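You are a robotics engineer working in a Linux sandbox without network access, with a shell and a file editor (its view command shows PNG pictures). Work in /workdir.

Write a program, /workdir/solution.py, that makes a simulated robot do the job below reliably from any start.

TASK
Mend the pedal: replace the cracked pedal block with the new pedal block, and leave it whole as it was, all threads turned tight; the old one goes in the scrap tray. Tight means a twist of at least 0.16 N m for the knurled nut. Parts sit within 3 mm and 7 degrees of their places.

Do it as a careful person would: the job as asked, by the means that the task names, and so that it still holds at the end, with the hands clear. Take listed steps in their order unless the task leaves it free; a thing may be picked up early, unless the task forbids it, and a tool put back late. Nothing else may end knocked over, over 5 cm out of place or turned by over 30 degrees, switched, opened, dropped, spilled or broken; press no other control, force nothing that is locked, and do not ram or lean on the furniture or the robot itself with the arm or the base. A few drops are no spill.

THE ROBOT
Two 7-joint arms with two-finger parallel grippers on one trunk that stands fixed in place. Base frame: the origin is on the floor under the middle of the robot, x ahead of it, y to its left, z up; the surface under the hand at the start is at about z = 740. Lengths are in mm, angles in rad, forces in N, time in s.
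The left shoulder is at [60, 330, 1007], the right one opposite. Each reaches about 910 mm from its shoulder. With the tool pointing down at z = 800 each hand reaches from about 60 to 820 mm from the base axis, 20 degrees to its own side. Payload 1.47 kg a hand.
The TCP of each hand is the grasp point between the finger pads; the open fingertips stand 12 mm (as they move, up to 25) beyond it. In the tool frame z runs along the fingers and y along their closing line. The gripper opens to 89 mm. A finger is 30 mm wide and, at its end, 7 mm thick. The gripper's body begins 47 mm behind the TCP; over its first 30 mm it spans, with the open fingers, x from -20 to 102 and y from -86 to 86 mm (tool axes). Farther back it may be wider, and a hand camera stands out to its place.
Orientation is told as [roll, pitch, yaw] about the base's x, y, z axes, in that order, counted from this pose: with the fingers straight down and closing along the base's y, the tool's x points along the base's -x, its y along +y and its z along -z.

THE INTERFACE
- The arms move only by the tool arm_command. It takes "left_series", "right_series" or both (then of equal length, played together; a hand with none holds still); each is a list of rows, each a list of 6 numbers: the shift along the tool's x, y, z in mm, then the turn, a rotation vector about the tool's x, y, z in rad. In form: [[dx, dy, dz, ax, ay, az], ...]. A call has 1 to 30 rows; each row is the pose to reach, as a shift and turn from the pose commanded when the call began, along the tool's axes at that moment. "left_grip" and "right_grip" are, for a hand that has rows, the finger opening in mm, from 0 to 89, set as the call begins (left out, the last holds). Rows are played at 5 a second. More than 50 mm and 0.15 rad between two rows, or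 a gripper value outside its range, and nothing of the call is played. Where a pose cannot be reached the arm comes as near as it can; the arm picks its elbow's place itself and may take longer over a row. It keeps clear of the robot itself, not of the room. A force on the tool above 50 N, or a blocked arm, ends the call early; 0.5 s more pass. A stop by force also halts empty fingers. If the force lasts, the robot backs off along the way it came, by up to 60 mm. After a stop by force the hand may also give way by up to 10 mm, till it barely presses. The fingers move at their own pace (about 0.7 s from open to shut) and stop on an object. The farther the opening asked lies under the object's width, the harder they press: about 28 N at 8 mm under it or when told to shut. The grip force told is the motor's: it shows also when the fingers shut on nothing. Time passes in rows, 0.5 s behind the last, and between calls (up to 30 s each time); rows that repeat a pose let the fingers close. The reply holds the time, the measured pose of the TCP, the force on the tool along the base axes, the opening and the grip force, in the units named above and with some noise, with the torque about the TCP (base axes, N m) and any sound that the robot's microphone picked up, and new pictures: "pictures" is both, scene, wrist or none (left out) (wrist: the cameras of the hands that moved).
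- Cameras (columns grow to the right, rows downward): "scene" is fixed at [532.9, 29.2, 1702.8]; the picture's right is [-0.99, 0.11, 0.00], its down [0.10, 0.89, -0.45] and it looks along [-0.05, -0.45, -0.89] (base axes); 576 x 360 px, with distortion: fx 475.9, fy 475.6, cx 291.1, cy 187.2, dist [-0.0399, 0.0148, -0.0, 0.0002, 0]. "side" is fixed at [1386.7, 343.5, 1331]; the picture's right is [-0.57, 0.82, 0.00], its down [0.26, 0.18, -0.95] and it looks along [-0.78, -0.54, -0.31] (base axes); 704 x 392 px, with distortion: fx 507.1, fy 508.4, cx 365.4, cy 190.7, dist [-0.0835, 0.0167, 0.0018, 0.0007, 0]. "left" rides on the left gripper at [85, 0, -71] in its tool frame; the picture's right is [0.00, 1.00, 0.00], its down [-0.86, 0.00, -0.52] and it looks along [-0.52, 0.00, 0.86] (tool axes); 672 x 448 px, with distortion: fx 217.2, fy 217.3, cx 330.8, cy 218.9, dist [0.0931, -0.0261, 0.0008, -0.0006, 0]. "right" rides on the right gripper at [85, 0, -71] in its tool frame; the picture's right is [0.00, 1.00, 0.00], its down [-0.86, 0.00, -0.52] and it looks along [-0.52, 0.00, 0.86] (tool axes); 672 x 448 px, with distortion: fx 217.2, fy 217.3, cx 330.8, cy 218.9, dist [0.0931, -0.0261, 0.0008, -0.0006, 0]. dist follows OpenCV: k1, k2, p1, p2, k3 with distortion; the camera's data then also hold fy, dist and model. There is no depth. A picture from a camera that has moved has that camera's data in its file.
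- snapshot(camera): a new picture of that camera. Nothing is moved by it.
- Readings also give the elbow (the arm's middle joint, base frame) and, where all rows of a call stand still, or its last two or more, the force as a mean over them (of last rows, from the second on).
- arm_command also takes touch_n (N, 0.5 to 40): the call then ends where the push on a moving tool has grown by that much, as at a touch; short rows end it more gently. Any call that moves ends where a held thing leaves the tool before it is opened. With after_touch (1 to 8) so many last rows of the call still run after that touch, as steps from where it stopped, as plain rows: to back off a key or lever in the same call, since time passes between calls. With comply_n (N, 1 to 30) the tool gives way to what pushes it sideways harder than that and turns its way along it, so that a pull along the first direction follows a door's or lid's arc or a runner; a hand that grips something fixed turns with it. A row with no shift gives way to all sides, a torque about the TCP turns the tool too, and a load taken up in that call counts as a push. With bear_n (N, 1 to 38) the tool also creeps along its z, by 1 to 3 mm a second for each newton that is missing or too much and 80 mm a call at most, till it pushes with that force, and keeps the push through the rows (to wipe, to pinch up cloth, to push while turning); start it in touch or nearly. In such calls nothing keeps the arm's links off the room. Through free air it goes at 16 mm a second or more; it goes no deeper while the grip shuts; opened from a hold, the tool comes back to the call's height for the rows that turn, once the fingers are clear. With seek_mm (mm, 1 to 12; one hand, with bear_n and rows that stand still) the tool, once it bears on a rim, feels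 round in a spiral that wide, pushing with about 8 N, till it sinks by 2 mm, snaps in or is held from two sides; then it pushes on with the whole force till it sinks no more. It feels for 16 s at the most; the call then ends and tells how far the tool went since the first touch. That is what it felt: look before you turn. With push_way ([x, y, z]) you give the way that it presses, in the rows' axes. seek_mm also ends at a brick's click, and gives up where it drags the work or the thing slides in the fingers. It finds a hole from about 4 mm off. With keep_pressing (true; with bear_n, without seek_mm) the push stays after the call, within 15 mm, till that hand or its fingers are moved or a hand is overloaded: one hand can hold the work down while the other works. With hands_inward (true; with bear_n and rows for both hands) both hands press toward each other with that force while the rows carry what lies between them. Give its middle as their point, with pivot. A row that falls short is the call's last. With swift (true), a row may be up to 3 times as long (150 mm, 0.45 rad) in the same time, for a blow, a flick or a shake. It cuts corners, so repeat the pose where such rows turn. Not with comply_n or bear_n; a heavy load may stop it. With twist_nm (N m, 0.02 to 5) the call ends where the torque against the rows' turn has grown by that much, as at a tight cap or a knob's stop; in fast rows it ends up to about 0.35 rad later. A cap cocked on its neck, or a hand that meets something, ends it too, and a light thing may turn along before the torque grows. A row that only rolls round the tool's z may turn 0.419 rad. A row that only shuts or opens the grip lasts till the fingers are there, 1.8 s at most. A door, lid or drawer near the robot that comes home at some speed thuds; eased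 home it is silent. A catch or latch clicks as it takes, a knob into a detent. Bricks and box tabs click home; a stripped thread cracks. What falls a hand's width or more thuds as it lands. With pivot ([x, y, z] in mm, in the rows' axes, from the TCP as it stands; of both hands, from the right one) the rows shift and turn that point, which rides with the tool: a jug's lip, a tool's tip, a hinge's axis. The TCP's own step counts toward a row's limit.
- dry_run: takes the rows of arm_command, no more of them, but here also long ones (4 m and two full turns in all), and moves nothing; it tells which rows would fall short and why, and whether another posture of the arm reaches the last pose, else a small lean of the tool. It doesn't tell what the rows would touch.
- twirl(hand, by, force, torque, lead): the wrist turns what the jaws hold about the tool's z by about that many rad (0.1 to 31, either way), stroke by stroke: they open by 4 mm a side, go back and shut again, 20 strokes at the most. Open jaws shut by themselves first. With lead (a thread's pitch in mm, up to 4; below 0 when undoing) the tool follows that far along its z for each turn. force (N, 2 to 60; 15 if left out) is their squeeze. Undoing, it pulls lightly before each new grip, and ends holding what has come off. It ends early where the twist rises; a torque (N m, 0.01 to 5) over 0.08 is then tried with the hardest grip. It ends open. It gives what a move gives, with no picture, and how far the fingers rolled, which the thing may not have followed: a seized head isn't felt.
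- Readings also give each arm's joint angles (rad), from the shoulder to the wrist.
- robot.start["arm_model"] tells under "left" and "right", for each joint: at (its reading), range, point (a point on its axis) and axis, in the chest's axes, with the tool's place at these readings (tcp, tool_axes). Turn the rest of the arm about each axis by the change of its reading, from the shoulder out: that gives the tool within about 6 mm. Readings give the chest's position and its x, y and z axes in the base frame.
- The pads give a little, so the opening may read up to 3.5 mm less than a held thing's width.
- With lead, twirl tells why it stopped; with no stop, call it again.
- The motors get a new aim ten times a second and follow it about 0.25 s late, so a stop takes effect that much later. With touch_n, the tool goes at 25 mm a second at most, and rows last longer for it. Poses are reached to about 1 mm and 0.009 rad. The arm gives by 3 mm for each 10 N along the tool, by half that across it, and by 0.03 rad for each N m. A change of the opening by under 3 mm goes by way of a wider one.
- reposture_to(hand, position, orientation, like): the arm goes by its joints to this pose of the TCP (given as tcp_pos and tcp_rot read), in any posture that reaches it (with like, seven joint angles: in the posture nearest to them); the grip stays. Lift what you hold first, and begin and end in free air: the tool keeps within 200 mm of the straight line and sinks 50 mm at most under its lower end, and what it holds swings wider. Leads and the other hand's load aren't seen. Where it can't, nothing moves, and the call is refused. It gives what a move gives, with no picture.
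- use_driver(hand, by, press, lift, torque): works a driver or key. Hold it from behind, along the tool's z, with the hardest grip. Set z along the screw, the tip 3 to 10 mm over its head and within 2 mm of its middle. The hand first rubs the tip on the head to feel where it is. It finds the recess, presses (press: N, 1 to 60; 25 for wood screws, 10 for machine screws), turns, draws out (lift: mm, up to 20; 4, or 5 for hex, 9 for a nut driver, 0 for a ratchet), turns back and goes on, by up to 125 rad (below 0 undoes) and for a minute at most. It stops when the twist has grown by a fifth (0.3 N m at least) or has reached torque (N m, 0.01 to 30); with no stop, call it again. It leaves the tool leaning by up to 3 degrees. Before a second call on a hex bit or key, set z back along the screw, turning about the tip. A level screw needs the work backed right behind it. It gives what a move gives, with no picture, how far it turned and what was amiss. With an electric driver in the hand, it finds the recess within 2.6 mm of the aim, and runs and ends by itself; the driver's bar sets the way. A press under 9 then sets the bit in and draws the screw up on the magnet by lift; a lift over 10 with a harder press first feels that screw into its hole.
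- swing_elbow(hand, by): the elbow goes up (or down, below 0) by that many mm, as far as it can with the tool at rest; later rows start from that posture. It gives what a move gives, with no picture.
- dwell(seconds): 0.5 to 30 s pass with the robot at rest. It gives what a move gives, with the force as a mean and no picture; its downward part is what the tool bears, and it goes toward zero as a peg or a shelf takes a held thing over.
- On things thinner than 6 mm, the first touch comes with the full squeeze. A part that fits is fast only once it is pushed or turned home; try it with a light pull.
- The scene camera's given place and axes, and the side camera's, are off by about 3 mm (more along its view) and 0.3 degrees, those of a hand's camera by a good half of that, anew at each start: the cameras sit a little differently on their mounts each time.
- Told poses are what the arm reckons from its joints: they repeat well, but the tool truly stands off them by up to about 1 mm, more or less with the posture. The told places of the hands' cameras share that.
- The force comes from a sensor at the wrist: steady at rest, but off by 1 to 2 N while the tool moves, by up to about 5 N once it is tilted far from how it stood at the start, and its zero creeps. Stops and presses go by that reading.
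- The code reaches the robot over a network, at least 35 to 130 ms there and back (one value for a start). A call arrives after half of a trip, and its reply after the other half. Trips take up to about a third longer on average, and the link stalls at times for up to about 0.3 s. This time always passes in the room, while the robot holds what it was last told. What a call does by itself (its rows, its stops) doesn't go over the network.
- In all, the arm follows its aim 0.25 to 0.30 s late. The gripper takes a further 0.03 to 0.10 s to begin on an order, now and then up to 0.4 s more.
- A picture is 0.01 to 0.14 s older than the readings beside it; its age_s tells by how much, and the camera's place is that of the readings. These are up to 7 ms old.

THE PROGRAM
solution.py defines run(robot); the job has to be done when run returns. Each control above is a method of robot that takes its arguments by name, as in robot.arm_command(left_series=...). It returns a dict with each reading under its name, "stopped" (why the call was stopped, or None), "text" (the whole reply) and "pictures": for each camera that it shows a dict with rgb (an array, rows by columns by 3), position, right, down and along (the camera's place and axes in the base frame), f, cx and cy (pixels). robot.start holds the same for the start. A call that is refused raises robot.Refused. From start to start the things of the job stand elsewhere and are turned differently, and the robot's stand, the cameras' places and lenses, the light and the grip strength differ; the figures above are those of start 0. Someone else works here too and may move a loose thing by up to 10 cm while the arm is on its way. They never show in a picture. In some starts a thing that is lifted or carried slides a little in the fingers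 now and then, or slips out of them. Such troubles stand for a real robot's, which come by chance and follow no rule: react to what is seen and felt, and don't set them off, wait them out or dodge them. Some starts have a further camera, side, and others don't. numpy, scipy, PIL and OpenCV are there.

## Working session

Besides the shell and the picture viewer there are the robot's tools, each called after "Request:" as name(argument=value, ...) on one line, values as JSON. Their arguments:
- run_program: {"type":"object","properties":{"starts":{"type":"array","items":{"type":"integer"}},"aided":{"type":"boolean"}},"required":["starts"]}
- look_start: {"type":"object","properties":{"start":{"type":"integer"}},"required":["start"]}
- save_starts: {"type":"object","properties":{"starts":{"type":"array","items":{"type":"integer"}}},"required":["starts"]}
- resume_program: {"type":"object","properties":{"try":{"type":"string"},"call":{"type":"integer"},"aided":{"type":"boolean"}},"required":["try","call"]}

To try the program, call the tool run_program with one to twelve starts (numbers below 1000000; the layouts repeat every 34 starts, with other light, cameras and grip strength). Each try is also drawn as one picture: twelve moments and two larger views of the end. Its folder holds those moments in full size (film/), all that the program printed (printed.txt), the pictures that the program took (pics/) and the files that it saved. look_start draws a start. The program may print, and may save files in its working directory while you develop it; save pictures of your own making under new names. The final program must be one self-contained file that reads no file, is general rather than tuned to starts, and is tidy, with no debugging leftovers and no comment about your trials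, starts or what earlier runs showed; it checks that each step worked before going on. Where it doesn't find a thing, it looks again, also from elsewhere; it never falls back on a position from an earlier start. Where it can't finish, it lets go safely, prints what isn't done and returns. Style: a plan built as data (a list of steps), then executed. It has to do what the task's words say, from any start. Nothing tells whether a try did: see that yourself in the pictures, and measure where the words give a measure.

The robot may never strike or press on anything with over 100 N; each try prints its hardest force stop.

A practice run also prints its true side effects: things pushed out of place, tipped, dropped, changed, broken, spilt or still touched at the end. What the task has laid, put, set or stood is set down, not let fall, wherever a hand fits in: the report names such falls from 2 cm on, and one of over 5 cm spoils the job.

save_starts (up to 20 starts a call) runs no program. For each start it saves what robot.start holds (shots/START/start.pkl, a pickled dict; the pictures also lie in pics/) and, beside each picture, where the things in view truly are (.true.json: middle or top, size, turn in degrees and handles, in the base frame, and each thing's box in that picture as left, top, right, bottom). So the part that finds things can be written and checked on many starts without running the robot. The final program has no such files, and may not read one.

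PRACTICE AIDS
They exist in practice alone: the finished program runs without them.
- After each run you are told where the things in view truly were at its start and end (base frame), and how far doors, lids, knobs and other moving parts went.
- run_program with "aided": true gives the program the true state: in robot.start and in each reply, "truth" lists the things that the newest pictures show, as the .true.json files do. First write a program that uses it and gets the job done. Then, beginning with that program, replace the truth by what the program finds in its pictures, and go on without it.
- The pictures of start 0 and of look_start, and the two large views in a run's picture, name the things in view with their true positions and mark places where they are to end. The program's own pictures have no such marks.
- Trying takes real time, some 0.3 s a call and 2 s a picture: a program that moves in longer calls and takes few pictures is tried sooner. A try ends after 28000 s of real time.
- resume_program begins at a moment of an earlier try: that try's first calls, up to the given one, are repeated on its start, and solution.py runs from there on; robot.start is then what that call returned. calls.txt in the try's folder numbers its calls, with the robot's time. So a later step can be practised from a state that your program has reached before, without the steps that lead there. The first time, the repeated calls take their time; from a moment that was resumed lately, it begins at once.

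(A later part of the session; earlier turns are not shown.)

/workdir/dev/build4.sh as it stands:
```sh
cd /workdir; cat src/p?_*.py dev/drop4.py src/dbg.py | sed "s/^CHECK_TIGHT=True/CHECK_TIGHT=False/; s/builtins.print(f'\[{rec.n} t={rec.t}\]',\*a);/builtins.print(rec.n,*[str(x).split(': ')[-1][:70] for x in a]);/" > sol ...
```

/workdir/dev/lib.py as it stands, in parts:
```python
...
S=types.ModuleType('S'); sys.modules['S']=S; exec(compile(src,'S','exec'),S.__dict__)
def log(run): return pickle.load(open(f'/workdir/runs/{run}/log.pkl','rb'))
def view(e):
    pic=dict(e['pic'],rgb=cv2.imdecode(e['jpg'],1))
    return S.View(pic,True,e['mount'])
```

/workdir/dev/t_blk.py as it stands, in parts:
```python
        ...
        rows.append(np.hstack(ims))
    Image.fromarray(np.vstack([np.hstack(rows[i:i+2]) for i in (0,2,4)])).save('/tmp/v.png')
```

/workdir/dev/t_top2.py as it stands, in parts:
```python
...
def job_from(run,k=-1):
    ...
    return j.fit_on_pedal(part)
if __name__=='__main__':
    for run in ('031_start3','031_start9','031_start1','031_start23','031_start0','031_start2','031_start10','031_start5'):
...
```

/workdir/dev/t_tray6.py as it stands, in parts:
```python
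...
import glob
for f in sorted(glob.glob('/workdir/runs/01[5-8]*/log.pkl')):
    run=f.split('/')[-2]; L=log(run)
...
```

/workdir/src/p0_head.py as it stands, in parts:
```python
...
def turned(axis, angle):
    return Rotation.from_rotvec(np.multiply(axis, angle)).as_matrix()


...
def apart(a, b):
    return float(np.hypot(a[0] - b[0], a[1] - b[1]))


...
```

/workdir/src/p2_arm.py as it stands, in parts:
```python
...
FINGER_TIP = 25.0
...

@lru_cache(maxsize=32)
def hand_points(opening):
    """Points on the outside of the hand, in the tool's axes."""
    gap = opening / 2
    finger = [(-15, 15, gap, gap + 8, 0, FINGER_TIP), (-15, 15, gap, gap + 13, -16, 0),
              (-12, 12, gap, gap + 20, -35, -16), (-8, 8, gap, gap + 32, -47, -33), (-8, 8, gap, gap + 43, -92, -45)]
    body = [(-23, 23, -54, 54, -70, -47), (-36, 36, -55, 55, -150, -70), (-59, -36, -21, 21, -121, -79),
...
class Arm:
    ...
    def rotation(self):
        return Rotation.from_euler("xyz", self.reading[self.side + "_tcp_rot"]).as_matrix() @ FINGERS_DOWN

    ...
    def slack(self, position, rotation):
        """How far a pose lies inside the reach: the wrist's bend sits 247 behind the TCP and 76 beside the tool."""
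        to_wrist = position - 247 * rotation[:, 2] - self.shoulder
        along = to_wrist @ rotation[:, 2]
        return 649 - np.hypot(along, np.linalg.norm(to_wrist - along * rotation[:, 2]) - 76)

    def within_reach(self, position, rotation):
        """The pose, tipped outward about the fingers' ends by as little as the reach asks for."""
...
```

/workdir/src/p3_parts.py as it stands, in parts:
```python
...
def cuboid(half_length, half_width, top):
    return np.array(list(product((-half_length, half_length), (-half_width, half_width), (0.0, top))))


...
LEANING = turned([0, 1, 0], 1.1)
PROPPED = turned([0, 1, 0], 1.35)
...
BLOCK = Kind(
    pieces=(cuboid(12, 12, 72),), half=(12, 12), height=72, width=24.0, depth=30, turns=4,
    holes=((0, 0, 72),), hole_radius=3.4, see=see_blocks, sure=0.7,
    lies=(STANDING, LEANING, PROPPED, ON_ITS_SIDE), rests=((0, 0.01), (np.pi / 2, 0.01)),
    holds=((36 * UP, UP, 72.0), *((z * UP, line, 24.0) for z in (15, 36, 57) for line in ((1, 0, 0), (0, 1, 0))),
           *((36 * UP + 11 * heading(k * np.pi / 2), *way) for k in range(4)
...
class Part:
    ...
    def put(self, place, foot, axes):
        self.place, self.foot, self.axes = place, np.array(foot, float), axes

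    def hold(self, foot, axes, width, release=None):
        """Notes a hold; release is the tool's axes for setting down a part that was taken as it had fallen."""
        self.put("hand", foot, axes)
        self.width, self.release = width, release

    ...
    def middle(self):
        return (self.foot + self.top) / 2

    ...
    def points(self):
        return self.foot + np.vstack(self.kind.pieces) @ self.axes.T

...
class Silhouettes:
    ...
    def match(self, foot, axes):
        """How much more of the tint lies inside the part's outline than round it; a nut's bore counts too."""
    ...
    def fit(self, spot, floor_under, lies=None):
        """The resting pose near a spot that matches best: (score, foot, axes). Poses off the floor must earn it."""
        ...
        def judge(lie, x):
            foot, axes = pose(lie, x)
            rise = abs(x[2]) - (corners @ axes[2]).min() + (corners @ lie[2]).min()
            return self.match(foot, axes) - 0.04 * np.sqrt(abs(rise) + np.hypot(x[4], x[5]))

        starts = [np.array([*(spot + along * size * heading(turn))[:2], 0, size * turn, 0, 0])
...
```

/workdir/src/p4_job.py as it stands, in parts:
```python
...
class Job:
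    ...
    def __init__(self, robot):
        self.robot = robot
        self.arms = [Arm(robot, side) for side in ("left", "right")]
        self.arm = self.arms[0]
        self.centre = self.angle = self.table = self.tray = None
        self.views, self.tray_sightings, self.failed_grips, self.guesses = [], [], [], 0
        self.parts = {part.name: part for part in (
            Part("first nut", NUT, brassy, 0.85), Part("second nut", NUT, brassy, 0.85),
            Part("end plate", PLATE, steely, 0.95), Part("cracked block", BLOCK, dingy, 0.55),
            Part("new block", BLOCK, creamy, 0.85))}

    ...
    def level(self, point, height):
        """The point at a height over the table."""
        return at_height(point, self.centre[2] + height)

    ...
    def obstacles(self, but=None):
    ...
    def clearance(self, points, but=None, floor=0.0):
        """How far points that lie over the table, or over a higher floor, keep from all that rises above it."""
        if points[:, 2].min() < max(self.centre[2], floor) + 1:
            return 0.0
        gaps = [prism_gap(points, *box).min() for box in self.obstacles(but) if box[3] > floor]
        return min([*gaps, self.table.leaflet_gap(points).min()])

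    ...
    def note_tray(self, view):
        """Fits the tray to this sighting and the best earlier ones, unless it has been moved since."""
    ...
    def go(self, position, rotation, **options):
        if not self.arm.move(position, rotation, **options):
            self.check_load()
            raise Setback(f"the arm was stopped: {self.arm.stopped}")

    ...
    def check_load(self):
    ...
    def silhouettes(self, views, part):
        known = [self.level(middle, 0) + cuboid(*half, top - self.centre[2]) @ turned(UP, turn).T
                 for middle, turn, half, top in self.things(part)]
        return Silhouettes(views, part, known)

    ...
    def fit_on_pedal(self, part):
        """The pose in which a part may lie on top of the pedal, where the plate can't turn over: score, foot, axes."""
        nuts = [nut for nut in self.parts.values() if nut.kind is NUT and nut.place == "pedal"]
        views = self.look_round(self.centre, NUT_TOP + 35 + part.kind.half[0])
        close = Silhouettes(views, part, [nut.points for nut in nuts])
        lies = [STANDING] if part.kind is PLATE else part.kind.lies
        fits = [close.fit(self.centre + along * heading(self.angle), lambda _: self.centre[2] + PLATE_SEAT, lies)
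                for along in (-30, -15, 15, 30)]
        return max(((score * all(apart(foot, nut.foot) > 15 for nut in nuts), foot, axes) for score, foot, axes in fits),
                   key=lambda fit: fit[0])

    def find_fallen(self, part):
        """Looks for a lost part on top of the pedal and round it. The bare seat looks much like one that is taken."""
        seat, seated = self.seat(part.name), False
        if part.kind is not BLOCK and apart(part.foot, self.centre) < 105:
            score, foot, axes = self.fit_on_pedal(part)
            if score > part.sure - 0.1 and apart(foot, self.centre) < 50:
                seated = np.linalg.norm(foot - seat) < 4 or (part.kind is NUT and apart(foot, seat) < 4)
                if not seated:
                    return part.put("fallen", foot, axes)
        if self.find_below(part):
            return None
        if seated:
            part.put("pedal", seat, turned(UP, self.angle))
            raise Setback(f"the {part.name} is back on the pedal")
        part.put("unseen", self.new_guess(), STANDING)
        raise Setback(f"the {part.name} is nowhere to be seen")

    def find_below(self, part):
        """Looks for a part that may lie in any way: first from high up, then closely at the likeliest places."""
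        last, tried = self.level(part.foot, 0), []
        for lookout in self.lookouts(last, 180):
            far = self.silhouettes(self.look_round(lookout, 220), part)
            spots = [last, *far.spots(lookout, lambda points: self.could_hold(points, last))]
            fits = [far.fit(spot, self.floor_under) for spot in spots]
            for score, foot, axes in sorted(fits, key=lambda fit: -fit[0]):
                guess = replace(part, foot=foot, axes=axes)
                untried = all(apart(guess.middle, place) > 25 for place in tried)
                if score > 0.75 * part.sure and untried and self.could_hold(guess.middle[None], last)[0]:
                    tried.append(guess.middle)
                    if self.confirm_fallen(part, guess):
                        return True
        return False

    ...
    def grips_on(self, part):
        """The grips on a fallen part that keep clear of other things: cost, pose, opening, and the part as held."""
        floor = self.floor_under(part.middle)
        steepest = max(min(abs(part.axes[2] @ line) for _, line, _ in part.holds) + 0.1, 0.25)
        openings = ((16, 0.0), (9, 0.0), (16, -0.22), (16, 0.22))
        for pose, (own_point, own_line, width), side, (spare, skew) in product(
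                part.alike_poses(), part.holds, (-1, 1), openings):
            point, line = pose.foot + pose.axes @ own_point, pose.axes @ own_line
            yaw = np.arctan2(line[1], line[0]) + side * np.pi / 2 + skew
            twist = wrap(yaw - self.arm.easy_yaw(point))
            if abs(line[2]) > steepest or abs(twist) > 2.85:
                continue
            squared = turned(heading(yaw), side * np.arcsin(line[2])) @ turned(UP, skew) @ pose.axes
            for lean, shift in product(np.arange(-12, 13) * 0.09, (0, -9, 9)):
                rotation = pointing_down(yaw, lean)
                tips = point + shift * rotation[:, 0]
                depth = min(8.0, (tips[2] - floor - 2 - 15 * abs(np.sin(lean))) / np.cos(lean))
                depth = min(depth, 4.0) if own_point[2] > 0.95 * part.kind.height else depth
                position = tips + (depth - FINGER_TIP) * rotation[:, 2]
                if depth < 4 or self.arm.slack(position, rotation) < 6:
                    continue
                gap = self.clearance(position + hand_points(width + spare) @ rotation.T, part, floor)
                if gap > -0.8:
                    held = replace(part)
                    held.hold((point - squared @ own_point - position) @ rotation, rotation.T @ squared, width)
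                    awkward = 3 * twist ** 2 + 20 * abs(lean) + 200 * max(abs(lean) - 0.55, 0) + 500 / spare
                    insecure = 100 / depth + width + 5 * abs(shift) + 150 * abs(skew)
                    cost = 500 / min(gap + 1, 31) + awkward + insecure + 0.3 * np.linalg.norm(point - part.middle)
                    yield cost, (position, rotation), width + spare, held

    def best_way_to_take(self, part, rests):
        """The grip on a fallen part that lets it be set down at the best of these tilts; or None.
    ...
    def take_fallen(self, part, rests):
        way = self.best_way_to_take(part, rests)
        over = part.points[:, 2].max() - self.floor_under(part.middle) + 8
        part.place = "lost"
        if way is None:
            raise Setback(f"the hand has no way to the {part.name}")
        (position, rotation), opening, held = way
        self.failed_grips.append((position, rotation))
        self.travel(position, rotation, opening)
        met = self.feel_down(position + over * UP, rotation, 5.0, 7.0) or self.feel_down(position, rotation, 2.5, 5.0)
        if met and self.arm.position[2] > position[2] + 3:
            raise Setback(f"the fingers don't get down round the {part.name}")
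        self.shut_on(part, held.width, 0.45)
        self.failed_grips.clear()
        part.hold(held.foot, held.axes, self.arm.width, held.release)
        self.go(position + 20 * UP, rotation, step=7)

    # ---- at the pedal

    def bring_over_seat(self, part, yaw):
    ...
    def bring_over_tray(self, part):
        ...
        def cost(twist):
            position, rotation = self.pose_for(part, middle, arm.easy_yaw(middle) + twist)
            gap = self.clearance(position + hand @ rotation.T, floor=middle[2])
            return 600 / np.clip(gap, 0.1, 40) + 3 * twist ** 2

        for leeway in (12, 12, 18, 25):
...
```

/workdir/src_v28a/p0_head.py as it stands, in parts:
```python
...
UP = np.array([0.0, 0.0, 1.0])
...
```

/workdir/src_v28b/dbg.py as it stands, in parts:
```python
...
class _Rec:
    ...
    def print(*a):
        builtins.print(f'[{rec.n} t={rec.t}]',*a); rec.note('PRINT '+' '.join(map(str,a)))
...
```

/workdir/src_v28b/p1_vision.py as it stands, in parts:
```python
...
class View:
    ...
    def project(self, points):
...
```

```bash
cd /workdir && for s in 3 9 10; do echo "== $s"; grep -n "cracked\|WAY" runs/035_start$s/printed.txt | cut -c1-170 | head -50; done; cat runs/035_start1/printed.txt | cut -c1-150 | head -40
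```

```text
== 3
4:91 WAY lean 0.36 open 38 rel 1.09
9:208 WAY lean 0.72 open 38 rel 0.72
14:356 WAY lean 0.81 open 44 rel 1.25
17:392 WAY lean 0.81 open 44 rel 1.25
20:428 WAY lean 0.99 open 44 rel 1.19
23:464 WAY lean 0.81 open 33 rel 0.69
26:500 WAY lean 0.99 open 44 rel 1.19
29:521 DROP cracked block 56 [([-99, -71, 12], 90)]
30:521 the cracked block has left the fingers
31:547 FOUND cracked block fallen tilt 77 ('cracked', 90, [-2, -1, 8])
32:547 WAY lean 0.09 open 40 rel 0.13
33:554 the fingers missed the cracked block
34:581 FOUND cracked block fallen tilt 77 ('cracked', 90, [0, 5, 8])
35:581 WAY lean 0.00 open 40 rel 0.22
36:587 the fingers missed the cracked block
37:614 FOUND cracked block fallen tilt 77 ('cracked', 90, [1, 5, 8])
38:614 WAY lean 0.09 open 40 rel 0.31
42:680 WAY lean 0.81 open 40 rel 0.76
45:711 WAY lean 0.81 open 40 rel 0.76
48:741 WAY lean 0.99 open 40 rel 0.58
51:772 WAY lean 0.81 open 40 rel 0.76
54:803 WAY lean 0.99 open 40 rel 0.58
57:813 The pedal is mended, and the cracked block is in the scrap tray.
== 9
4:81 WAY lean 0.81 open 38 rel 0.81
7:117 WAY lean 0.99 open 38 rel 0.58
10:150 WAY lean 0.81 open 38 rel 0.76
13:183 WAY lean 0.99 open 38 rel 0.58
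16:219 WAY lean 0.81 open 38 rel 0.69
22:287 WAY lean 0.81 open 38 rel 0.25
25:321 WAY lean 0.81 open 38 rel 0.13
28:355 WAY lean 0.99 open 38 rel 0.05
31:389 WAY lean 0.99 open 38 rel 0.05
34:423 WAY lean 0.81 open 38 rel 0.13
40:483 WAY lean 0.45 open 19 rel 0.71
42:547 DROP cracked block 64 [([58, 82, 15], 90)]
43:547 the cracked block has left the fingers
44:573 FOUND cracked block fallen tilt 90 ('cracked', 90, [-1, 4, -3])
45:573 WAY lean 0.18 open 88 rel 0.18
46:580 the cracked block has left the fingers
47:607 FOUND cracked block fallen tilt 90 ('cracked', 90, [-1, 2, -3])
48:607 WAY lean 0.27 open 88 rel 0.27
49:616 the cracked block has left the fingers
50:644 FOUND cracked block fallen tilt 90 ('cracked', 90, [0, 2, -3])
51:644 WAY lean 0.09 open 88 rel 0.09
52:652 the fingers missed the cracked block
53:680 FOUND cracked block fallen tilt 90 ('cracked', 87, [-1, 4, -3])
54:680 WAY lean 0.18 open 88 rel 0.18
55:688 the cracked block has left the fingers
56:715 FOUND cracked block fallen tilt 90 ('cracked', 90, [0, 3, -2])
57:715 WAY lean 0.18 open 88 rel 0.18
58:722 the cracked block has left the fingers
59:724 GONE put the cracked block in the scrap tray
63:772 WAY lean 0.36 open 40 rel 0.72
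65:843 The pedal is mended, and the cracked block is in the scrap tray.
== 10
4:89 WAY lean 0.81 open 38 rel 0.76
7:129 WAY lean 0.81 open 38 rel 0.76
10:171 WAY lean 0.99 open 38 rel 0.58
13:212 WAY lean 0.81 open 38 rel 0.76
16:252 WAY lean 0.99 open 38 rel 0.58
22:327 WAY lean 0.81 open 38 rel 0.76
25:364 WAY lean 0.81 open 38 rel 0.76
28:401 WAY lean 0.99 open 38 rel 0.58
31:438 WAY lean 0.81 open 38 rel 0.76
34:475 WAY lean 0.81 open 38 rel 0.76
40:531 WAY lean 0.00 open 19 rel 0.57
42:592 DROP cracked block 56 [([127, 19, 11], 90)]
43:592 the cracked block has left the fingers
44:618 FOUND cracked block fallen tilt 77 ('cracked', 90, [0, 2, 8])
45:618 WAY lean 0.45 open 88 rel 0.45
46:626 the fingers missed the cracked block
47:655 FOUND cracked block fallen tilt 90 ('cracked', 90, [-1, 4, 1])
48:655 WAY lean 0.36 open 88 rel 0.36
49:663 the fingers missed the cracked block
50:692 FOUND cracked block fallen tilt 77 ('cracked', 90, [-4, 3, 8])
51:692 WAY lean 0.27 open 88 rel 0.27
54:752 WAY lean 0.36 open 40 rel 1.21
59:847 WAY lean 0.54 open 40 rel 1.03
61:918 The pedal is mended, and the cracked block is in the scrap tray.
52 DROP first nut 30 [([39, -76, 10], 90)]
52 the first nut has left the fingers
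87 FOUND first nut fallen tilt 90 ('knurled', 90, [0, 1, 1])
87 WAY lean 0.00 open 31 rel 0.00
91 the fingers don't get down round the first nut
128 FOUND first nut fallen tilt 90 ('knurled', 90, [1, 0, 1])
128 WAY lean 0.09 open 31 rel 0.09
132 the fingers don't get down round the first nut
168 FOUND first nut fallen tilt 90 ('knurled', 90, [0, 0, 1])
168 WAY lean 0.00 open 31 rel 0.00
172 the fingers don't get down round the first nut
209 FOUND first nut fallen tilt 90 ('knurled', 90, [1, 1, 1])
209 WAY lean 0.09 open 31 rel 0.09
213 the fingers don't get down round the first nut
249 FOUND first nut fallen tilt 90 ('knurled', 90, [1, 0, 1])
249 WAY lean 0.18 open 31 rel 0.18
253 the fingers don't get down round the first nut
255 GONE take off the first nut
292 DROP second nut 46 [([40, -75, 10], 90), ([19, -74, 8], 0)]
292 the second nut has left the fingers
328 FOUND second nut fallen tilt 0 ('knurled', 0, [1, 1, 0])
328 WAY lean 0.27 open 31 rel 0.27
333 the fingers don't get down round the second nut
371 FOUND second nut fallen tilt 0 ('knurled', 0, [1, 0, 0])
371 WAY lean 0.09 open 38 rel 0.09
376 the fingers don't get down round the second nut
413 FOUND second nut fallen tilt 0 ('knurled', 0, [1, 1, 0])
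413 WAY lean 0.09 open 31 rel 0.09
417 the fingers don't get down round the second nut
454 FOUND second nut fallen tilt 0 ('knurled', 0, [1, 0, 0])
454 WAY lean 0.18 open 31 rel 0.18
458 the fingers don't get down round the second nut
494 FOUND second nut fallen tilt 0 ('knurled', 0, [1, 0, 0])
494 WAY lean 0.09 open 31 rel 0.09
498 the fingers don't get down round the second nut
500 GONE take off the second nut
519 DROP end plate 48 [([45, 60, 8], 0)]
519 the end plate has left the fingers
551 FOUND end plate table tilt 0 ('pedal e', 0, [1, 2, 0])
567 DROP cracked block 96 [([-47, -77, 28], 63)]
```

```bash
cd /workdir && python - <<'E'
from dev.edit import sub
sub('p4_job.py',[("""        if points[:, 2].min() < max(self.centre[2], floor) + 1:
            return 0.0
""","""        if points[:, 2].min() < max(self.centre[2], floor) + 1:
            return -np.inf
""")])
sub('p2_arm.py',[('''        """How far a pose lies inside the reach: the wrist's bend sits 247 behind the TCP and 76 beside the tool."""
        to_wrist = position - 247 * rotation[:, 2] - self.shoulder
        along = to_wrist @ rotation[:, 2]
        return 649 - np.hypot(along, np.linalg.norm(to_wrist - along * rotation[:, 2]) - 76)
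''','''        """How far a pose lies inside the reach: the wrist's bend sits 247 behind the TCP and 76 beside the tool."""
        to_wrist = position - 247 * rotation[:, 2] - self.shoulder
        along = to_wrist @ rotation[:, 2]
        span = np.hypot(along, np.linalg.norm(to_wrist - along * rotation[:, 2]) - 76)
        return min(649 - span, span - 130)
''')])
E
cd dev && cat > t_c35.py <<'E'
from t_top2 import *
from PIL import Image
CASES=[('035_start9',573,'cracked block'),('035_start10',618,'cracked block'),('035_start3',547,'cracked block'),('035_start1',87,'first nut'),('035_start1',328,'second nut'),('035_start2',293,'second nut')]
def case(run,n,name):
    L=log(run); k=max(i for i,e in enumerate(L) if e['n']<=n); j,L=job_from(run,k)
    for e in L[4:k]:
        j.note_tray(view(e))
    part=j.parts[name]; vs=[view(e) for e in L[k-2:k+1]]
    key='cracked' if 'crack' in name else 'knurled'
    T=min([t for e in L[k-2:k+1] for t in e['truth'] if key in t['name']],key=lambda t:S.apart(t['centre'],L[k]['p']))
    s,f,a=j.silhouettes(vs,part).fit(np.array(T['centre']),j.floor_under); part.put('fallen',f,a)
    return j,part,vs,T,s
if __name__=='__main__':
    rows=[]
    for c in CASES:
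        j,part,vs,T,s=case(*c); w=j.best_way_to_take(part,part.kind.rests[1:] if part.kind is S.BLOCK else part.kind.rests)
        print(c,round(s,2),part.middle.round(),round(np.degrees(np.arccos(part.axes[2,2]))),T['centre'],T['tilt'],'grips',len(list(j.grips_on(part))),'way',w and (w[0][0].round(),w[0][1][:,2].round(2),w[1]))
        ims=[]
        for v in vs[:2]:
            im=cv2.resize(v.picture['rgb'],None,fx=2,fy=2,interpolation=cv2.INTER_CUBIC); im=np.uint8(255*(im/255)**0.7)
            for mid,turn,half,top in j.obstacles(part):
                P=j.level(mid,0)+S.cuboid(*half,top-740)@S.turned(S.UP,turn).T
                cv2.polylines(im,[cv2.convexHull(np.int32(v.project(P[1::2])*2+.5))],True,(255,0,255),1)
            cv2.polylines(im,[cv2.convexHull(np.int32(v.project(part.points)*2+.5))],True,(0,255,0),1)
            cc=np.int32(v.project(part.middle)*2); im=cv2.copyMakeBorder(im,150,150,150,150,0); ims.append(im[cc[1]:cc[1]+300,cc[0]:cc[0]+300])
        rows.append(np.hstack(ims))
    Image.fromarray(np.vstack([np.hstack(rows[i:i+2]) for i in (0,2,4)])).save('/tmp/v.png')
E
python t_c35.py
```

```text
('035_start9', 573, 'cracked block') 0.8 [579. 146. 751.] 90 [577.0, 142.0, 754.0] 90 grips 212 way (array([580., 147., 779.]), array([-0.07, -0.06, -1.  ]), 88.0)
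('035_start10', 618, 'cracked block') 0.87 [521. 629. 760.] 77 [521.0, 627.0, 752.0] 90 grips 2038 way (array([514., 631., 787.]), array([ 0.43,  0.02, -0.9 ]), 88.0)
('035_start3', 547, 'cracked block') 0.83 [537. -43. 752.] 90 [538.0, -43.0, 752.0] 90 grips 798 way (array([539., -40., 780.]), array([-0.08, -0.16, -0.98]), 40.0)
('035_start1', 87, 'first nut') 1.69 [711.  54. 752.] 90 [711.0, 53.0, 751.0] 90 grips 78 way (array([715.,  59., 773.]), array([ 0.06,  0.07, -1.  ]), 31.0)
('035_start1', 328, 'second nut') 1.59 [696.  41. 750.] 0 [695.0, 40.0, 749.0] 0 grips 17 way (array([694.,  38., 779.]), array([ 0.1 ,  0.15, -0.98]), 31.0)
('035_start2', 293, 'second nut') 1.71 [508. 500. 752.] 90 [509.0, 499.0, 751.0] 90 grips 0 way None
```

View /tmp/v.png

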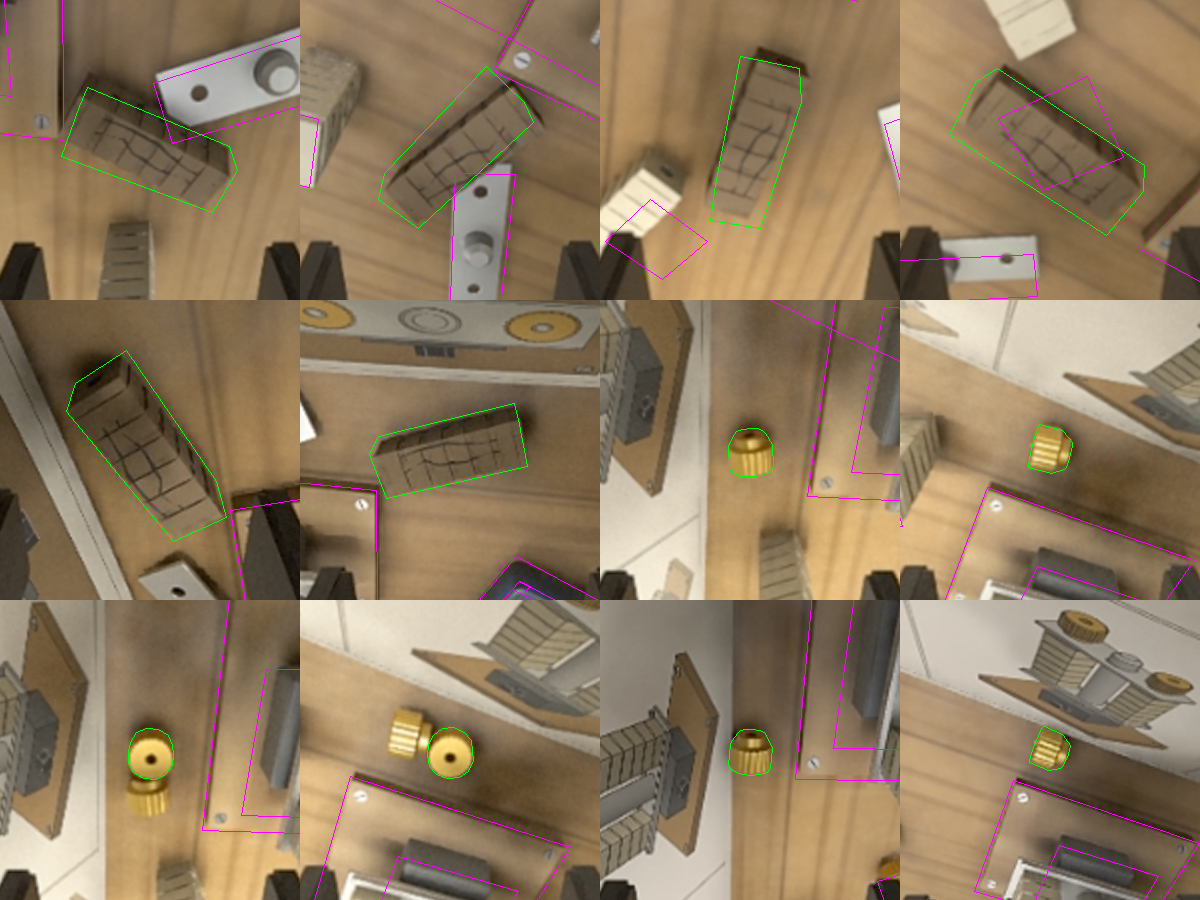

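```bash
cd /workdir && for r in "9 575 582" "9 610 618" "9 648 653" "10 621 627" "10 658 664" "10 695 704"; do set -- $r; echo "== $1"; awk -v a=$2 -v b=$3 '$1>=a && $1<=b' runs/035_start$1/trace.txt | grep -v "^PRINT" | sed 's/_dropping_travel.//' | cut -c1-210; done
```

```text
== 9
575 t=1089.0 scrap.take_fallen.travel.sweep.roll {'left_grip': 88.0} rows=4 p=[578.7, 147.2, 924.7] r=[-0.001, 0.004, -3.016] F=[-0.7, 0.0, -0.9] w=88.0 gf=0.0 q7=0.468
576 t=1090.1 scrap.take_fallen.travel.sweep {'left_grip': 88.0} rows=2 p=[573.3, 145.2, 925.6] r=[-0.001, 0.183, -3.002] F=[-0.9, -0.1, -0.9] w=88.4 gf=0.0 q7=0.59
577 t=1095.4 scrap.take_fallen.feel_down {'touch_n': 7.0} rows=23 p=[573.0, 145.6, 810.7] r=[-0.001, 0.181, -3.002] F=[-0.7, -0.2, -0.6] w=88.0 gf=0.0 q7=0.639
578 t=1098.7 scrap.take_fallen.feel_down {'touch_n': 5.0} rows=13 p=[573.3, 145.4, 778.7] r=[-0.001, 0.181, -3.002] F=[-0.4, -0.2, -0.4] w=88.4 gf=0.1 q7=0.634
579 t=1100.4 scrap.take_fallen.shut_on.grip {'left_grip': 0.0} rows=1 p=[573.5, 145.2, 779.6] r=[-0.001, 0.183, -3.004] F=[-0.4, -2.0, 1.8] w=73.3 gf=27.9 q7=0.632
580 t=1101.7 scrap.take_fallen {} rows=3 p=[572.6, 147.1, 792.9] r=[-0.002, 0.185, -3.002] F=[-1.0, 0.3, -0.6] w=0.0 gf=22.0 q7=0.627 STOP stopped in row 3 (left hand): the held thing left the tool; the command
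581 t=1104.0 scrap._find_fallen.find_fallen.find_below.look_round.travel.rise {} rows=7 p=[572.8, 146.5, 924.4] r=[-0.001, 0.185, -3.002] F=[-0.6, -0.2, -0.6] w=0.0 gf=21.1 q7=0.581
582 t=1106.0 scrap._find_fallen.find_fallen.find_below.look_round.travel.sweep.roll {'left_grip': 60.0} rows=6 p=[572.3, 146.6, 924.1] r=[-0.124, -0.131, 0.904] F=[-0.3, 0.2, -0.8] w=60.1 gf=0.0 q7=-1.766
== 9
610 t=1157.2 scrap.take_fallen.travel.sweep {'left_grip': 88.0} rows=1 p=[582.3, 157.1, 924.9] r=[0.001, 0.003, -2.416] F=[-0.5, 0.0, -0.5] w=88.0 gf=0.1 q7=1.009
611 t=1158.6 scrap.take_fallen.travel {} rows=3 p=[583.2, 156.4, 925.9] r=[0.0, -0.268, -2.415] F=[-0.1, 0.2, -0.7] w=88.0 gf=0.0 q7=0.843
612 t=1163.9 scrap.take_fallen.feel_down {'touch_n': 7.0} rows=23 p=[582.7, 156.8, 810.3] r=[0.0, -0.268, -2.415] F=[-0.2, -0.3, -0.3] w=88.0 gf=0.1 q7=0.775
613 t=1167.2 scrap.take_fallen.feel_down {'touch_n': 5.0} rows=13 p=[582.3, 156.6, 778.3] r=[0.0, -0.268, -2.415] F=[-0.2, 0.0, -0.5] w=88.0 gf=0.0 q7=0.756
614 t=1169.3 scrap.take_fallen.shut_on.grip {'left_grip': 0.0} rows=1 p=[585.5, 163.7, 787.3] r=[0.012, -0.267, -2.414] F=[-5.8, 10.0, 14.5] w=44.3 gf=26.4 q7=0.742
615 t=1170.9 scrap.take_fallen {} rows=2 p=[579.9, 162.4, 794.0] r=[-0.026, -0.27, -2.407] F=[-10.9, 16.7, 12.3] w=33.6 gf=23.5 q7=0.777
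616 t=1172.1 scrap.bring_over_tray.travel.rise {} rows=8 p=[577.0, 156.8, 809.8] r=[-0.037, -0.276, -2.412] F=[1.3, 0.6, 0.2] w=0.0 gf=19.4 q7=0.796 STOP stopped in row 3 (left hand): the held thing left the to
617 t=1174.0 scrap._find_fallen.find_fallen.find_below.look_round.travel.rise {} rows=6 p=[575.8, 157.3, 925.6] r=[-0.032, -0.278, -2.412] F=[-0.6, 0.1, -1.0] w=0.0 gf=20.2 q7=0.857
618 t=1175.3 scrap._find_fallen.find_fallen.find_below.look_round.travel {} rows=3 p=[576.7, 157.0, 926.0] r=[0.004, -0.004, -2.419] F=[-0.6, 0.6, -0.7] w=0.0 gf=20.2 q7=1.009
== 9
648 t=1234.5 scrap.take_fallen.feel_down {'touch_n': 7.0} rows=24 p=[591.6, 162.9, 805.3] r=[0.002, 0.091, -2.288] F=[-0.3, -0.1, -0.4] w=88.0 gf=0.0 q7=1.197
649 t=1235.5 scrap.take_fallen.feel_down {'touch_n': 7.0} rows=1 p=[591.5, 162.9, 801.3] r=[0.002, 0.091, -2.279] F=[-0.4, 0.1, -0.4] w=88.0 gf=0.1 q7=1.206
650 t=1238.8 scrap.take_fallen.feel_down {'touch_n': 5.0} rows=13 p=[591.7, 163.0, 768.5] r=[0.0, 0.091, -2.279] F=[-0.3, -0.2, -0.5] w=88.0 gf=0.1 q7=1.204
651 t=1240.7 scrap.take_fallen.shut_on.grip {'left_grip': 0.0} rows=1 p=[591.8, 178.5, 771.0] r=[-0.014, 0.094, -2.269] F=[-7.9, 18.2, 9.2] w=30.9 gf=27.6 q7=1.196
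652 t=1243.0 scrap.take_fallen.shut_on.grip {'left_grip': 86.0} rows=1 p=[591.9, 178.1, 770.7] r=[-0.014, 0.094, -2.269] F=[-0.4, -0.1, -0.7] w=85.7 gf=0.0 q7=1.196
653 t=1245.3 scrap._find_fallen.find_fallen.find_below.look_round.travel.rise {} rows=8 p=[590.3, 164.4, 923.6] r=[0.004, 0.095, -2.284] F=[-0.6, -0.3, -0.7] w=85.7 gf=0.1 q7=1.199
== 10
621 t=1128.5 scrap.take_fallen.travel.sweep {'left_grip': 88.0} rows=1 p=[513.3, 631.8, 926.8] r=[-0.002, 0.004, -3.103] F=[0.1, -0.2, 0.1] w=88.0 gf=0.1 q7=-0.611
622 t=1130.0 scrap.take_fallen.travel {} rows=4 p=[513.5, 631.4, 926.9] r=[0.0, 0.447, -3.1] F=[-0.5, 0.5, -0.1] w=88.0 gf=0.0 q7=-1.004
623 t=1134.4 scrap.take_fallen.feel_down {'touch_n': 7.0} rows=19 p=[513.4, 631.1, 833.7] r=[0.0, 0.445, -3.1] F=[-0.1, 0.3, 0.2] w=88.0 gf=0.1 q7=-1.278
624 t=1138.9 scrap.take_fallen.feel_down {'touch_n': 5.0} rows=19 p=[513.7, 631.8, 786.9] r=[0.0, 0.454, -3.101] F=[-0.4, 0.1, 0.2] w=88.0 gf=0.0 q7=-1.471
625 t=1140.5 scrap.take_fallen.shut_on.grip {'left_grip': 0.0} rows=1 p=[514.6, 631.9, 792.2] r=[0.003, 0.452, -3.105] F=[-2.1, -2.3, 10.6] w=0.0 gf=20.6 q7=-1.45
626 t=1142.4 scrap.take_fallen.shut_on.grip {'left_grip': 86.0} rows=1 p=[514.3, 631.3, 791.8] r=[0.002, 0.452, -3.105] F=[-0.2, 0.2, -0.2] w=85.6 gf=0.1 q7=-1.45
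627 t=1144.5 scrap._find_fallen.find_fallen.find_below.look_round.travel.rise {} rows=7 p=[513.6, 631.4, 920.9] r=[0.002, 0.45, -3.105] F=[0.2, 0.1, -0.1] w=85.6 gf=0.2 q7=-1.033
== 10
658 t=1196.5 scrap.take_fallen.travel.sweep {'left_grip': 88.0} rows=1 p=[520.8, 657.3, 927.0] r=[0.0, -0.003, 2.971] F=[0.0, -0.1, -0.3] w=87.6 gf=0.1 q7=-0.848
659 t=1197.9 scrap.take_fallen.travel {} rows=3 p=[520.5, 657.8, 927.1] r=[0.0, 0.359, 2.976] F=[-0.3, 0.3, -0.3] w=87.6 gf=0.1 q7=-1.164
660 t=1203.4 scrap.take_fallen.feel_down {'touch_n': 7.0} rows=24 p=[520.5, 656.9, 812.0] r=[0.0, 0.359, 2.976] F=[-0.1, 0.1, -0.3] w=87.6 gf=0.1 q7=-1.36
661 t=1206.7 scrap.take_fallen.feel_down {'touch_n': 5.0} rows=13 p=[520.3, 657.9, 780.1] r=[0.0, 0.359, 2.976] F=[-0.1, 0.2, -0.2] w=87.6 gf=0.1 q7=-1.421
662 t=1208.0 scrap.take_fallen.shut_on.grip {'left_grip': 0.0} rows=1 p=[521.7, 662.6, 789.5] r=[-0.002, 0.368, 2.978] F=[-0.3, 0.6, 5.5] w=11.6 gf=0.5 q7=-1.419 STOP stopped in row 1 (left hand): the held thin
663 t=1209.5 scrap.take_fallen.shut_on.grip {'left_grip': 86.0} rows=1 p=[520.1, 660.0, 785.1] r=[0.004, 0.367, 2.976] F=[-0.1, 0.2, -0.4] w=86.0 gf=0.1 q7=-1.426
664 t=1211.8 scrap._find_fallen.find_fallen.find_below.look_round.travel.rise {} rows=8 p=[520.6, 660.3, 927.0] r=[0.005, 0.367, 2.976] F=[0.1, 0.1, -0.8] w=86.0 gf=0.0 q7=-1.176
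== 10
695 t=1266.8 scrap.take_fallen.travel.sweep {'left_grip': 88.0} rows=1 p=[517.7, 633.8, 926.8] r=[-0.002, 0.005, 3.139] F=[-0.1, -0.3, -0.4] w=88.0 gf=0.0 q7=-0.634
696 t=1268.0 scrap.take_fallen.travel {} rows=3 p=[517.5, 633.5, 926.3] r=[-0.003, 0.271, 3.14] F=[0.1, 0.3, -0.6] w=88.0 gf=0.1 q7=-0.819
697 t=1272.9 scrap.take_fallen.feel_down {'touch_n': 7.0} rows=21 p=[517.6, 634.5, 823.9] r=[-0.003, 0.271, 3.14] F=[-0.2, 0.1, -0.5] w=88.0 gf=0.2 q7=-0.951
698 t=1277.3 scrap.take_fallen.feel_down {'touch_n': 5.0} rows=19 p=[517.6, 633.4, 776.7] r=[-0.003, 0.271, 3.14] F=[0.0, 0.2, -0.4] w=88.0 gf=0.1 q7=-1.021
699 t=1279.1 scrap.take_fallen.shut_on.grip {'left_grip': 0.0} rows=1 p=[517.3, 634.3, 777.0] r=[-0.003, 0.271, 3.14] F=[-0.2, 0.4, -0.5] w=72.0 gf=26.6 q7=-1.023
700 t=1280.4 scrap.take_fallen {} rows=3 p=[516.7, 633.5, 796.7] r=[-0.003, 0.271, 3.14] F=[0.0, 0.3, -0.9] w=72.0 gf=27.0 q7=-0.991
701 t=1282.4 scrap.bring_over_tray.travel.rise {} rows=7 p=[517.3, 633.7, 936.5] r=[-0.003, 0.271, 3.14] F=[0.2, 0.2, -1.2] w=72.0 gf=27.0 q7=-0.81
702 t=1283.7 scrap.bring_over_tray.travel {} rows=3 p=[517.3, 633.9, 937.7] r=[-0.004, 0.0, 3.14] F=[0.4, 0.0, -0.7] w=72.0 gf=27.0 q7=-0.627
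703 t=1286.1 scrap.bring_over_tray.travel.sweep {} rows=8 p=[425.6, 357.5, 936.5] r=[0.0, -0.003, 2.958] F=[-0.1, 0.0, -0.9] w=72.0 gf=26.8 q7=-0.274
704 t=1287.3 scrap.bring_over_tray.travel {} rows=3 p=[426.0, 358.1, 936.8] r=[-0.003, 0.267, 2.959] F=[-0.3, 0.2, -1.0] w=72.0 gf=26.6 q7=-0.368
```

```bash
cd /workdir && grep -n "class TableMap" -A95 src/p1_vision.py
```

```text
324:class TableMap:
325-    """Where the table shows bare wood round the pedal, and where the leaflet's lower edge runs."""
326-
327-    STEP = 4.0
328-
329-    def __init__(self, views, centre):
330-        self.centre = centre
331-        self.points = grid(centre, 400, self.STEP)
332-        colours = np.array([view.sample(self.points) for view in views])
333-        wood = is_wood(colours).sum(0) > 0.4 * (colours[..., LIGHT] > -1.3).sum(0)
334-        wood = ndimage.binary_opening(ndimage.binary_closing(wood), iterations=2)
335-        self.room = ndimage.distance_transform_edt(np.pad(wood, 1))[1:-1, 1:-1] * self.STEP
336-        pale = (is_pale(colours) & (colours[..., LIGHT] > -0.6) & (colours[..., YELLOW] > -0.45)).any(0)
337-        paper = self.points[ndimage.binary_opening(pale & ~wood, iterations=4)] - centre
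338-        self.to_leaflet, self.leaflet_edge = np.zeros(3), 999.0
339-        if len(paper) > 300:
340-            self.fit_leaflet(self.points[wood] - centre, np.median(paper, axis=0))
341-
342-    def fit_leaflet(self, wood, paper):
343-        """Takes the line at which the wood ends most sharply on the paper's side."""
344-        edges, best = np.arange(48.0, 300.0, 2.0), 0
345-        for angle in np.arctan2(paper[1], paper[0]) + np.radians(np.arange(-50, 51, 2)):
346-            normal = heading(angle)
347-            depths = np.sort(wood[np.abs(wood @ np.cross(UP, normal)) < 200] @ normal)
348-            before, at, after = (np.searchsorted(depths, edges + shift) for shift in (-14, 0, 14))
349-            drop = (at - before) - (after - at)
350-            if drop.max() > best:
351-                best, self.to_leaflet, self.leaflet_edge = drop.max(), normal, edges[drop.argmax()]
352-
353-    def bare(self, points):
354-        """The radius of bare table round each point."""
355-        cells = (np.reshape(points, (-1, 3))[:, 1::-1] - self.points[0, 0, 1::-1]) / self.STEP
356-        return ndimage.map_coordinates(self.room, cells.T, order=1)
357-
358-    def rule_out(self, point):
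359-        self.room = np.minimum(self.room, np.linalg.norm((self.points - point)[..., :2], axis=-1) - 20)
360-
361-    def leaflet_gap(self, points):
362-        """How far points lie before or above the leaflet, which leans back from its lower edge."""
363-        height = points[:, 2] - self.centre[2]
364-        before = self.leaflet_edge + 0.48 * height - (points - self.centre) @ self.to_leaflet
365-        return np.maximum(0.9 * before, height - 270)
```

```bash
cd /workdir && python - <<'E'
from dev.edit import sub
sub('p2_arm.py',[('''@lru_cache(maxsize=32)
def hand_points(opening):
    """Points on the outside of the hand, in the tool's axes."""
    gap = opening / 2
    finger = [(-15, 15, gap, gap + 8, 0, FINGER_TIP), (-15, 15, gap, gap + 13, -16, 0),
''','''def finger_tip(opening):
    """How far the fingertips stand beyond the TCP; they draw back as they open wide."""
    return FINGER_TIP - 0.275 * max(opening - 42, 0)


@lru_cache(maxsize=32)
def hand_points(opening):
    """Points on the outside of the hand, in the tool's axes."""
    gap = opening / 2
    finger = [(-15, 15, gap, gap + 8, 0, finger_tip(opening)), (-15, 15, gap, gap + 13, -16, 0),
''')])
sub('p4_job.py',[("position = tips + (depth - FINGER_TIP) * rotation[:, 2]\n                if depth < 4","position = tips + (depth - finger_tip(width)) * rotation[:, 2]\n                if depth < 4"),
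("insecure = 100 / depth + width + 5 * abs(shift)","insecure = 100 / depth + width ** 2 / 40 + 5 * abs(shift)"),
('''            return 600 / np.clip(gap, 0.1, 40) + 3 * twist ** 2
''','''            return 600 / np.clip(gap, 0.1, 40) + 3 * twist ** 2 + 2 * max(6 - arm.slack(position, rotation), 0)
''')])
E
cd dev && cat > t_lies.py <<'E'
from t_top2 import *
import glob,os,sys
runs=[os.path.basename(r) for r in sorted(glob.glob('/workdir/runs/03[25]_start*')+glob.glob('/workdir/runs/02[0-8]_start*')) if os.path.exists(r+'/log.pkl') and 'FOUND' in open(r+'/printed.txt').read() and any(('FOUND cracked' in l or 'FOUND new block' in l) for l in open(r+'/printed.txt'))]
for run in runs[int(sys.argv[1])::2]:
    L=log(run); done=[]
    for k in range(len(L)-2):
        if all('confirm_fallen' in e['tag'] for e in L[k:k+3]) and (k==0 or 'confirm_fallen' not in L[k-1]['tag']):
            name='cracked block' if 'scrap' in L[k]['tag'] else 'new block' if L[k]['parts']['new block'][0]=='lost' else None
            if not name: continue
            T=[t for e in L[k:k+3] for t in e['truth'] if 'block' in t['name'] and ('cracked' in t['name'])==('cracked' in name) and t['centre'][2]<800]
            if not T: continue
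            T=T[0]
            if S.apart(T['centre'],L[k]['p'])>30 or any(np.linalg.norm(np.subtract(T['centre'],d))<3 for d in done): continue
            done.append(T['centre'])
            try: j,_=job_from(run,k+2)
            except Exception as e: continue
            part=j.parts[name]; sil=j.silhouettes([view(e) for e in L[k:k+3]],part); o=[]
            for lie in S.BLOCK.lies[1:]:
                s,f,a=sil.fit(np.array(T['centre']),j.floor_under,[lie]); o.append('%.2f(%2d)'%(s,np.degrees(np.arccos(abs(a[2,2])))))
            print(run,name[:3],'true',T['tilt'],round(T['centre'][2]-740),*o,flush=True)
E
(timeout 560 python t_lies.py 0 > /tmp/l0.txt 2>&1 & timeout 560 python t_lies.py 1 > /tmp/l1.txt 2>&1; wait); cat /tmp/l0.txt /tmp/l1.txt | sort -k2,2 -k4,4n
```

```text
035_start2 cra true 0 36 0.33(63) 0.35(77) 0.38(89)
035_start47 cra true 0 36 0.45(63) 0.39(77) 0.40(89)
035_start0 cra true 58 31 0.71(63) 0.65(77) 0.51(89)
035_start1 cra true 63 28 0.73(63) 0.63(77) 0.58(89)
035_start31 cra true 68 30 0.63(63) 0.51(77) 0.45(89)
035_start9 cra true 87 14 0.62(63) 0.73(77) 0.81(89)
032_start0 cra true 90 12 0.90(63) 0.97(77) 1.04(89)
032_start2 cra true 90 12 0.74(63) 0.80(77) 0.67(80)
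032_start23 cra true 90 16 1.23(89) 1.36(77) 1.47(89)
032_start3 cra true 90 12 0.84(63) 0.93(77) 1.01(89)
032_start4 cra true 90 17 0.57(68) 0.71(77) 0.76(89)
035_start10 cra true 90 12 0.52(63) 0.66(77) 0.66(89)
035_start10 cra true 90 12 0.59(63) 0.75(77) 0.82(89)
035_start10 cra true 90 12 0.74(63) 0.87(77) 0.75(89)
035_start23 cra true 90 12 0.60(63) 0.68(77) 0.70(89)
035_start23 cra true 90 12 0.90(88) 0.97(89) 1.12(89)
035_start3 cra true 90 12 0.70(63) 0.83(77) 0.83(89)
035_start3 cra true 90 12 0.78(63) 0.85(77) 0.82(89)
035_start5 cra true 90 12 0.84(63) 0.90(77) 1.01(89)
035_start9 cra true 90 13 0.68(63) 0.79(77) 0.88(89)
035_start9 cra true 90 14 0.63(63) 0.79(77) 0.80(89)
035_start9 cra true 90 14 0.66(63) 0.81(88) 0.93(89)
035_start9 cra true 90 14 0.67(63) 0.79(77) 0.91(89)
032_start1 cra true 93 22 0.48(63) 0.43(77) 0.35(89)
035_start4 cra true 94 14 0.60(63) 0.58(77) 0.57(89)
032_start10 cra true 146 38 0.75(63) 0.61(77) 0.54(89)
035_start0 new true 0 36 0.44(63) 0.38(77) 0.35(89)
035_start1 new true 0 36 0.44(63) 0.38(77) 0.38(89)
035_start10 new true 0 36 0.52(63) 0.49(77) 0.48(89)
035_start10 new true 0 36 0.56(63) 0.48(77) 0.49(89)
035_start18 new true 0 36 0.53(63) 0.44(77) 0.39(89)
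035_start31 new true 0 36 0.53(63) 0.52(77) 0.48(89)
035_start47 new true 0 36 0.57(63) 0.54(77) 0.52(89)
035_start5 new true 0 36 0.49(63) 0.47(77) 0.48(89)
035_start9 new true 0 36 0.61(63) 0.57(77) 0.52(89)
035_start4 new true 57 29 0.57(63) 0.52(77) 0.43(89)
035_start9 new true 62 28 1.49(62) 1.39(66) 1.33(66)
035_start23 new true 75 43 0.88(63) 0.63(77) 0.57(89)
035_start10 new true 90 12 1.25(89) 1.32(89) 1.47(89)
035_start10 new true 90 12 1.32(89) 1.39(89) 1.53(89)
035_start23 new true 90 12 1.27(89) 1.34(89) 1.50(89)
035_start3 new true 90 12 1.22(89) 1.33(77) 1.46(89)
035_start31 new true 90 12 1.40(88) 1.50(77) 1.64(89)
035_start5 new true 98 19 1.07(63) 1.18(77) 1.08(88)
035_start23 new true 180 36 0.47(63) 0.43(77) 0.41(89)
```

```bash
cd /workdir && python - <<'E'
from dev.edit import sub
sub('p3_parts.py',[('''            return self.match(foot, axes) - 0.04 * np.sqrt(abs(rise) + np.hypot(x[4], x[5]))
''','''            needs_prop = lie is LEANING or lie is PROPPED
            return self.match(foot, axes) - 0.04 * np.sqrt(abs(rise) + np.hypot(x[4], x[5])) - 0.07 * needs_prop
''')])
sub('p4_job.py',[('''        self.failed_grips.clear()
        part.hold(held.foot, held.axes, self.arm.width, held.release)
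        self.go(position + 20 * UP, rotation, step=7)
''','''        part.hold(held.foot, held.axes, self.arm.width, held.release)
        self.go(position + 20 * UP, rotation, step=7)
        self.check_load()
        self.failed_grips.clear()
'''),
('''        return max(((score * all(apart(foot, nut.foot) > 15 for nut in nuts), foot, axes) for score, foot, axes in fits),
                   key=lambda fit: fit[0])
''','''        fits = [(score * all(apart(foot, nut.foot) > 15 for nut in nuts), foot, axes) for score, foot, axes in fits]
        return max(fits, key=lambda fit: fit[0])
'''),
('''                if not seated:
                    return part.put("fallen", foot, axes)
        if self.find_below(part):
            return None
''','''                if not seated:
                    part.put("fallen", foot, axes)
                    return
        if self.find_below(part):
            return
''')])
E
./build.sh final && python dev/lint.py; cd dev && python t_c35.py; cd .. && cp -r src src_v28c && sh dev/build4.sh
```

```text
1827 ../solution.py
unused in pedal_candidates score
('035_start9', 573, 'cracked block') 0.8 [579. 146. 751.] 90 [577.0, 142.0, 754.0] 90 grips 192 way (array([580., 148., 771.]), array([-0.14, -0.12, -0.98]), 88.0)
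('035_start10', 618, 'cracked block') 0.8 [521. 629. 760.] 77 [521.0, 627.0, 752.0] 90 grips 1764 way (array([522., 610., 782.]), array([-0.02, -0.09, -1.  ]), 40.0)
('035_start3', 547, 'cracked block') 0.83 [537. -43. 752.] 90 [538.0, -43.0, 752.0] 90 grips 802 way (array([539., -40., 780.]), array([-0.08, -0.16, -0.98]), 40.0)
('035_start1', 87, 'first nut') 1.69 [711.  54. 752.] 90 [711.0, 53.0, 751.0] 90 grips 78 way (array([715.,  59., 773.]), array([ 0.06,  0.07, -1.  ]), 31.0)
('035_start1', 328, 'second nut') 1.59 [696.  41. 750.] 0 [695.0, 40.0, 749.0] 0 grips 17 way (array([694.,  38., 779.]), array([ 0.1 ,  0.15, -0.98]), 31.0)
('035_start2', 293, 'second nut') 1.71 [508. 500. 752.] 90 [509.0, 499.0, 751.0] 90 grips 0 way None
```

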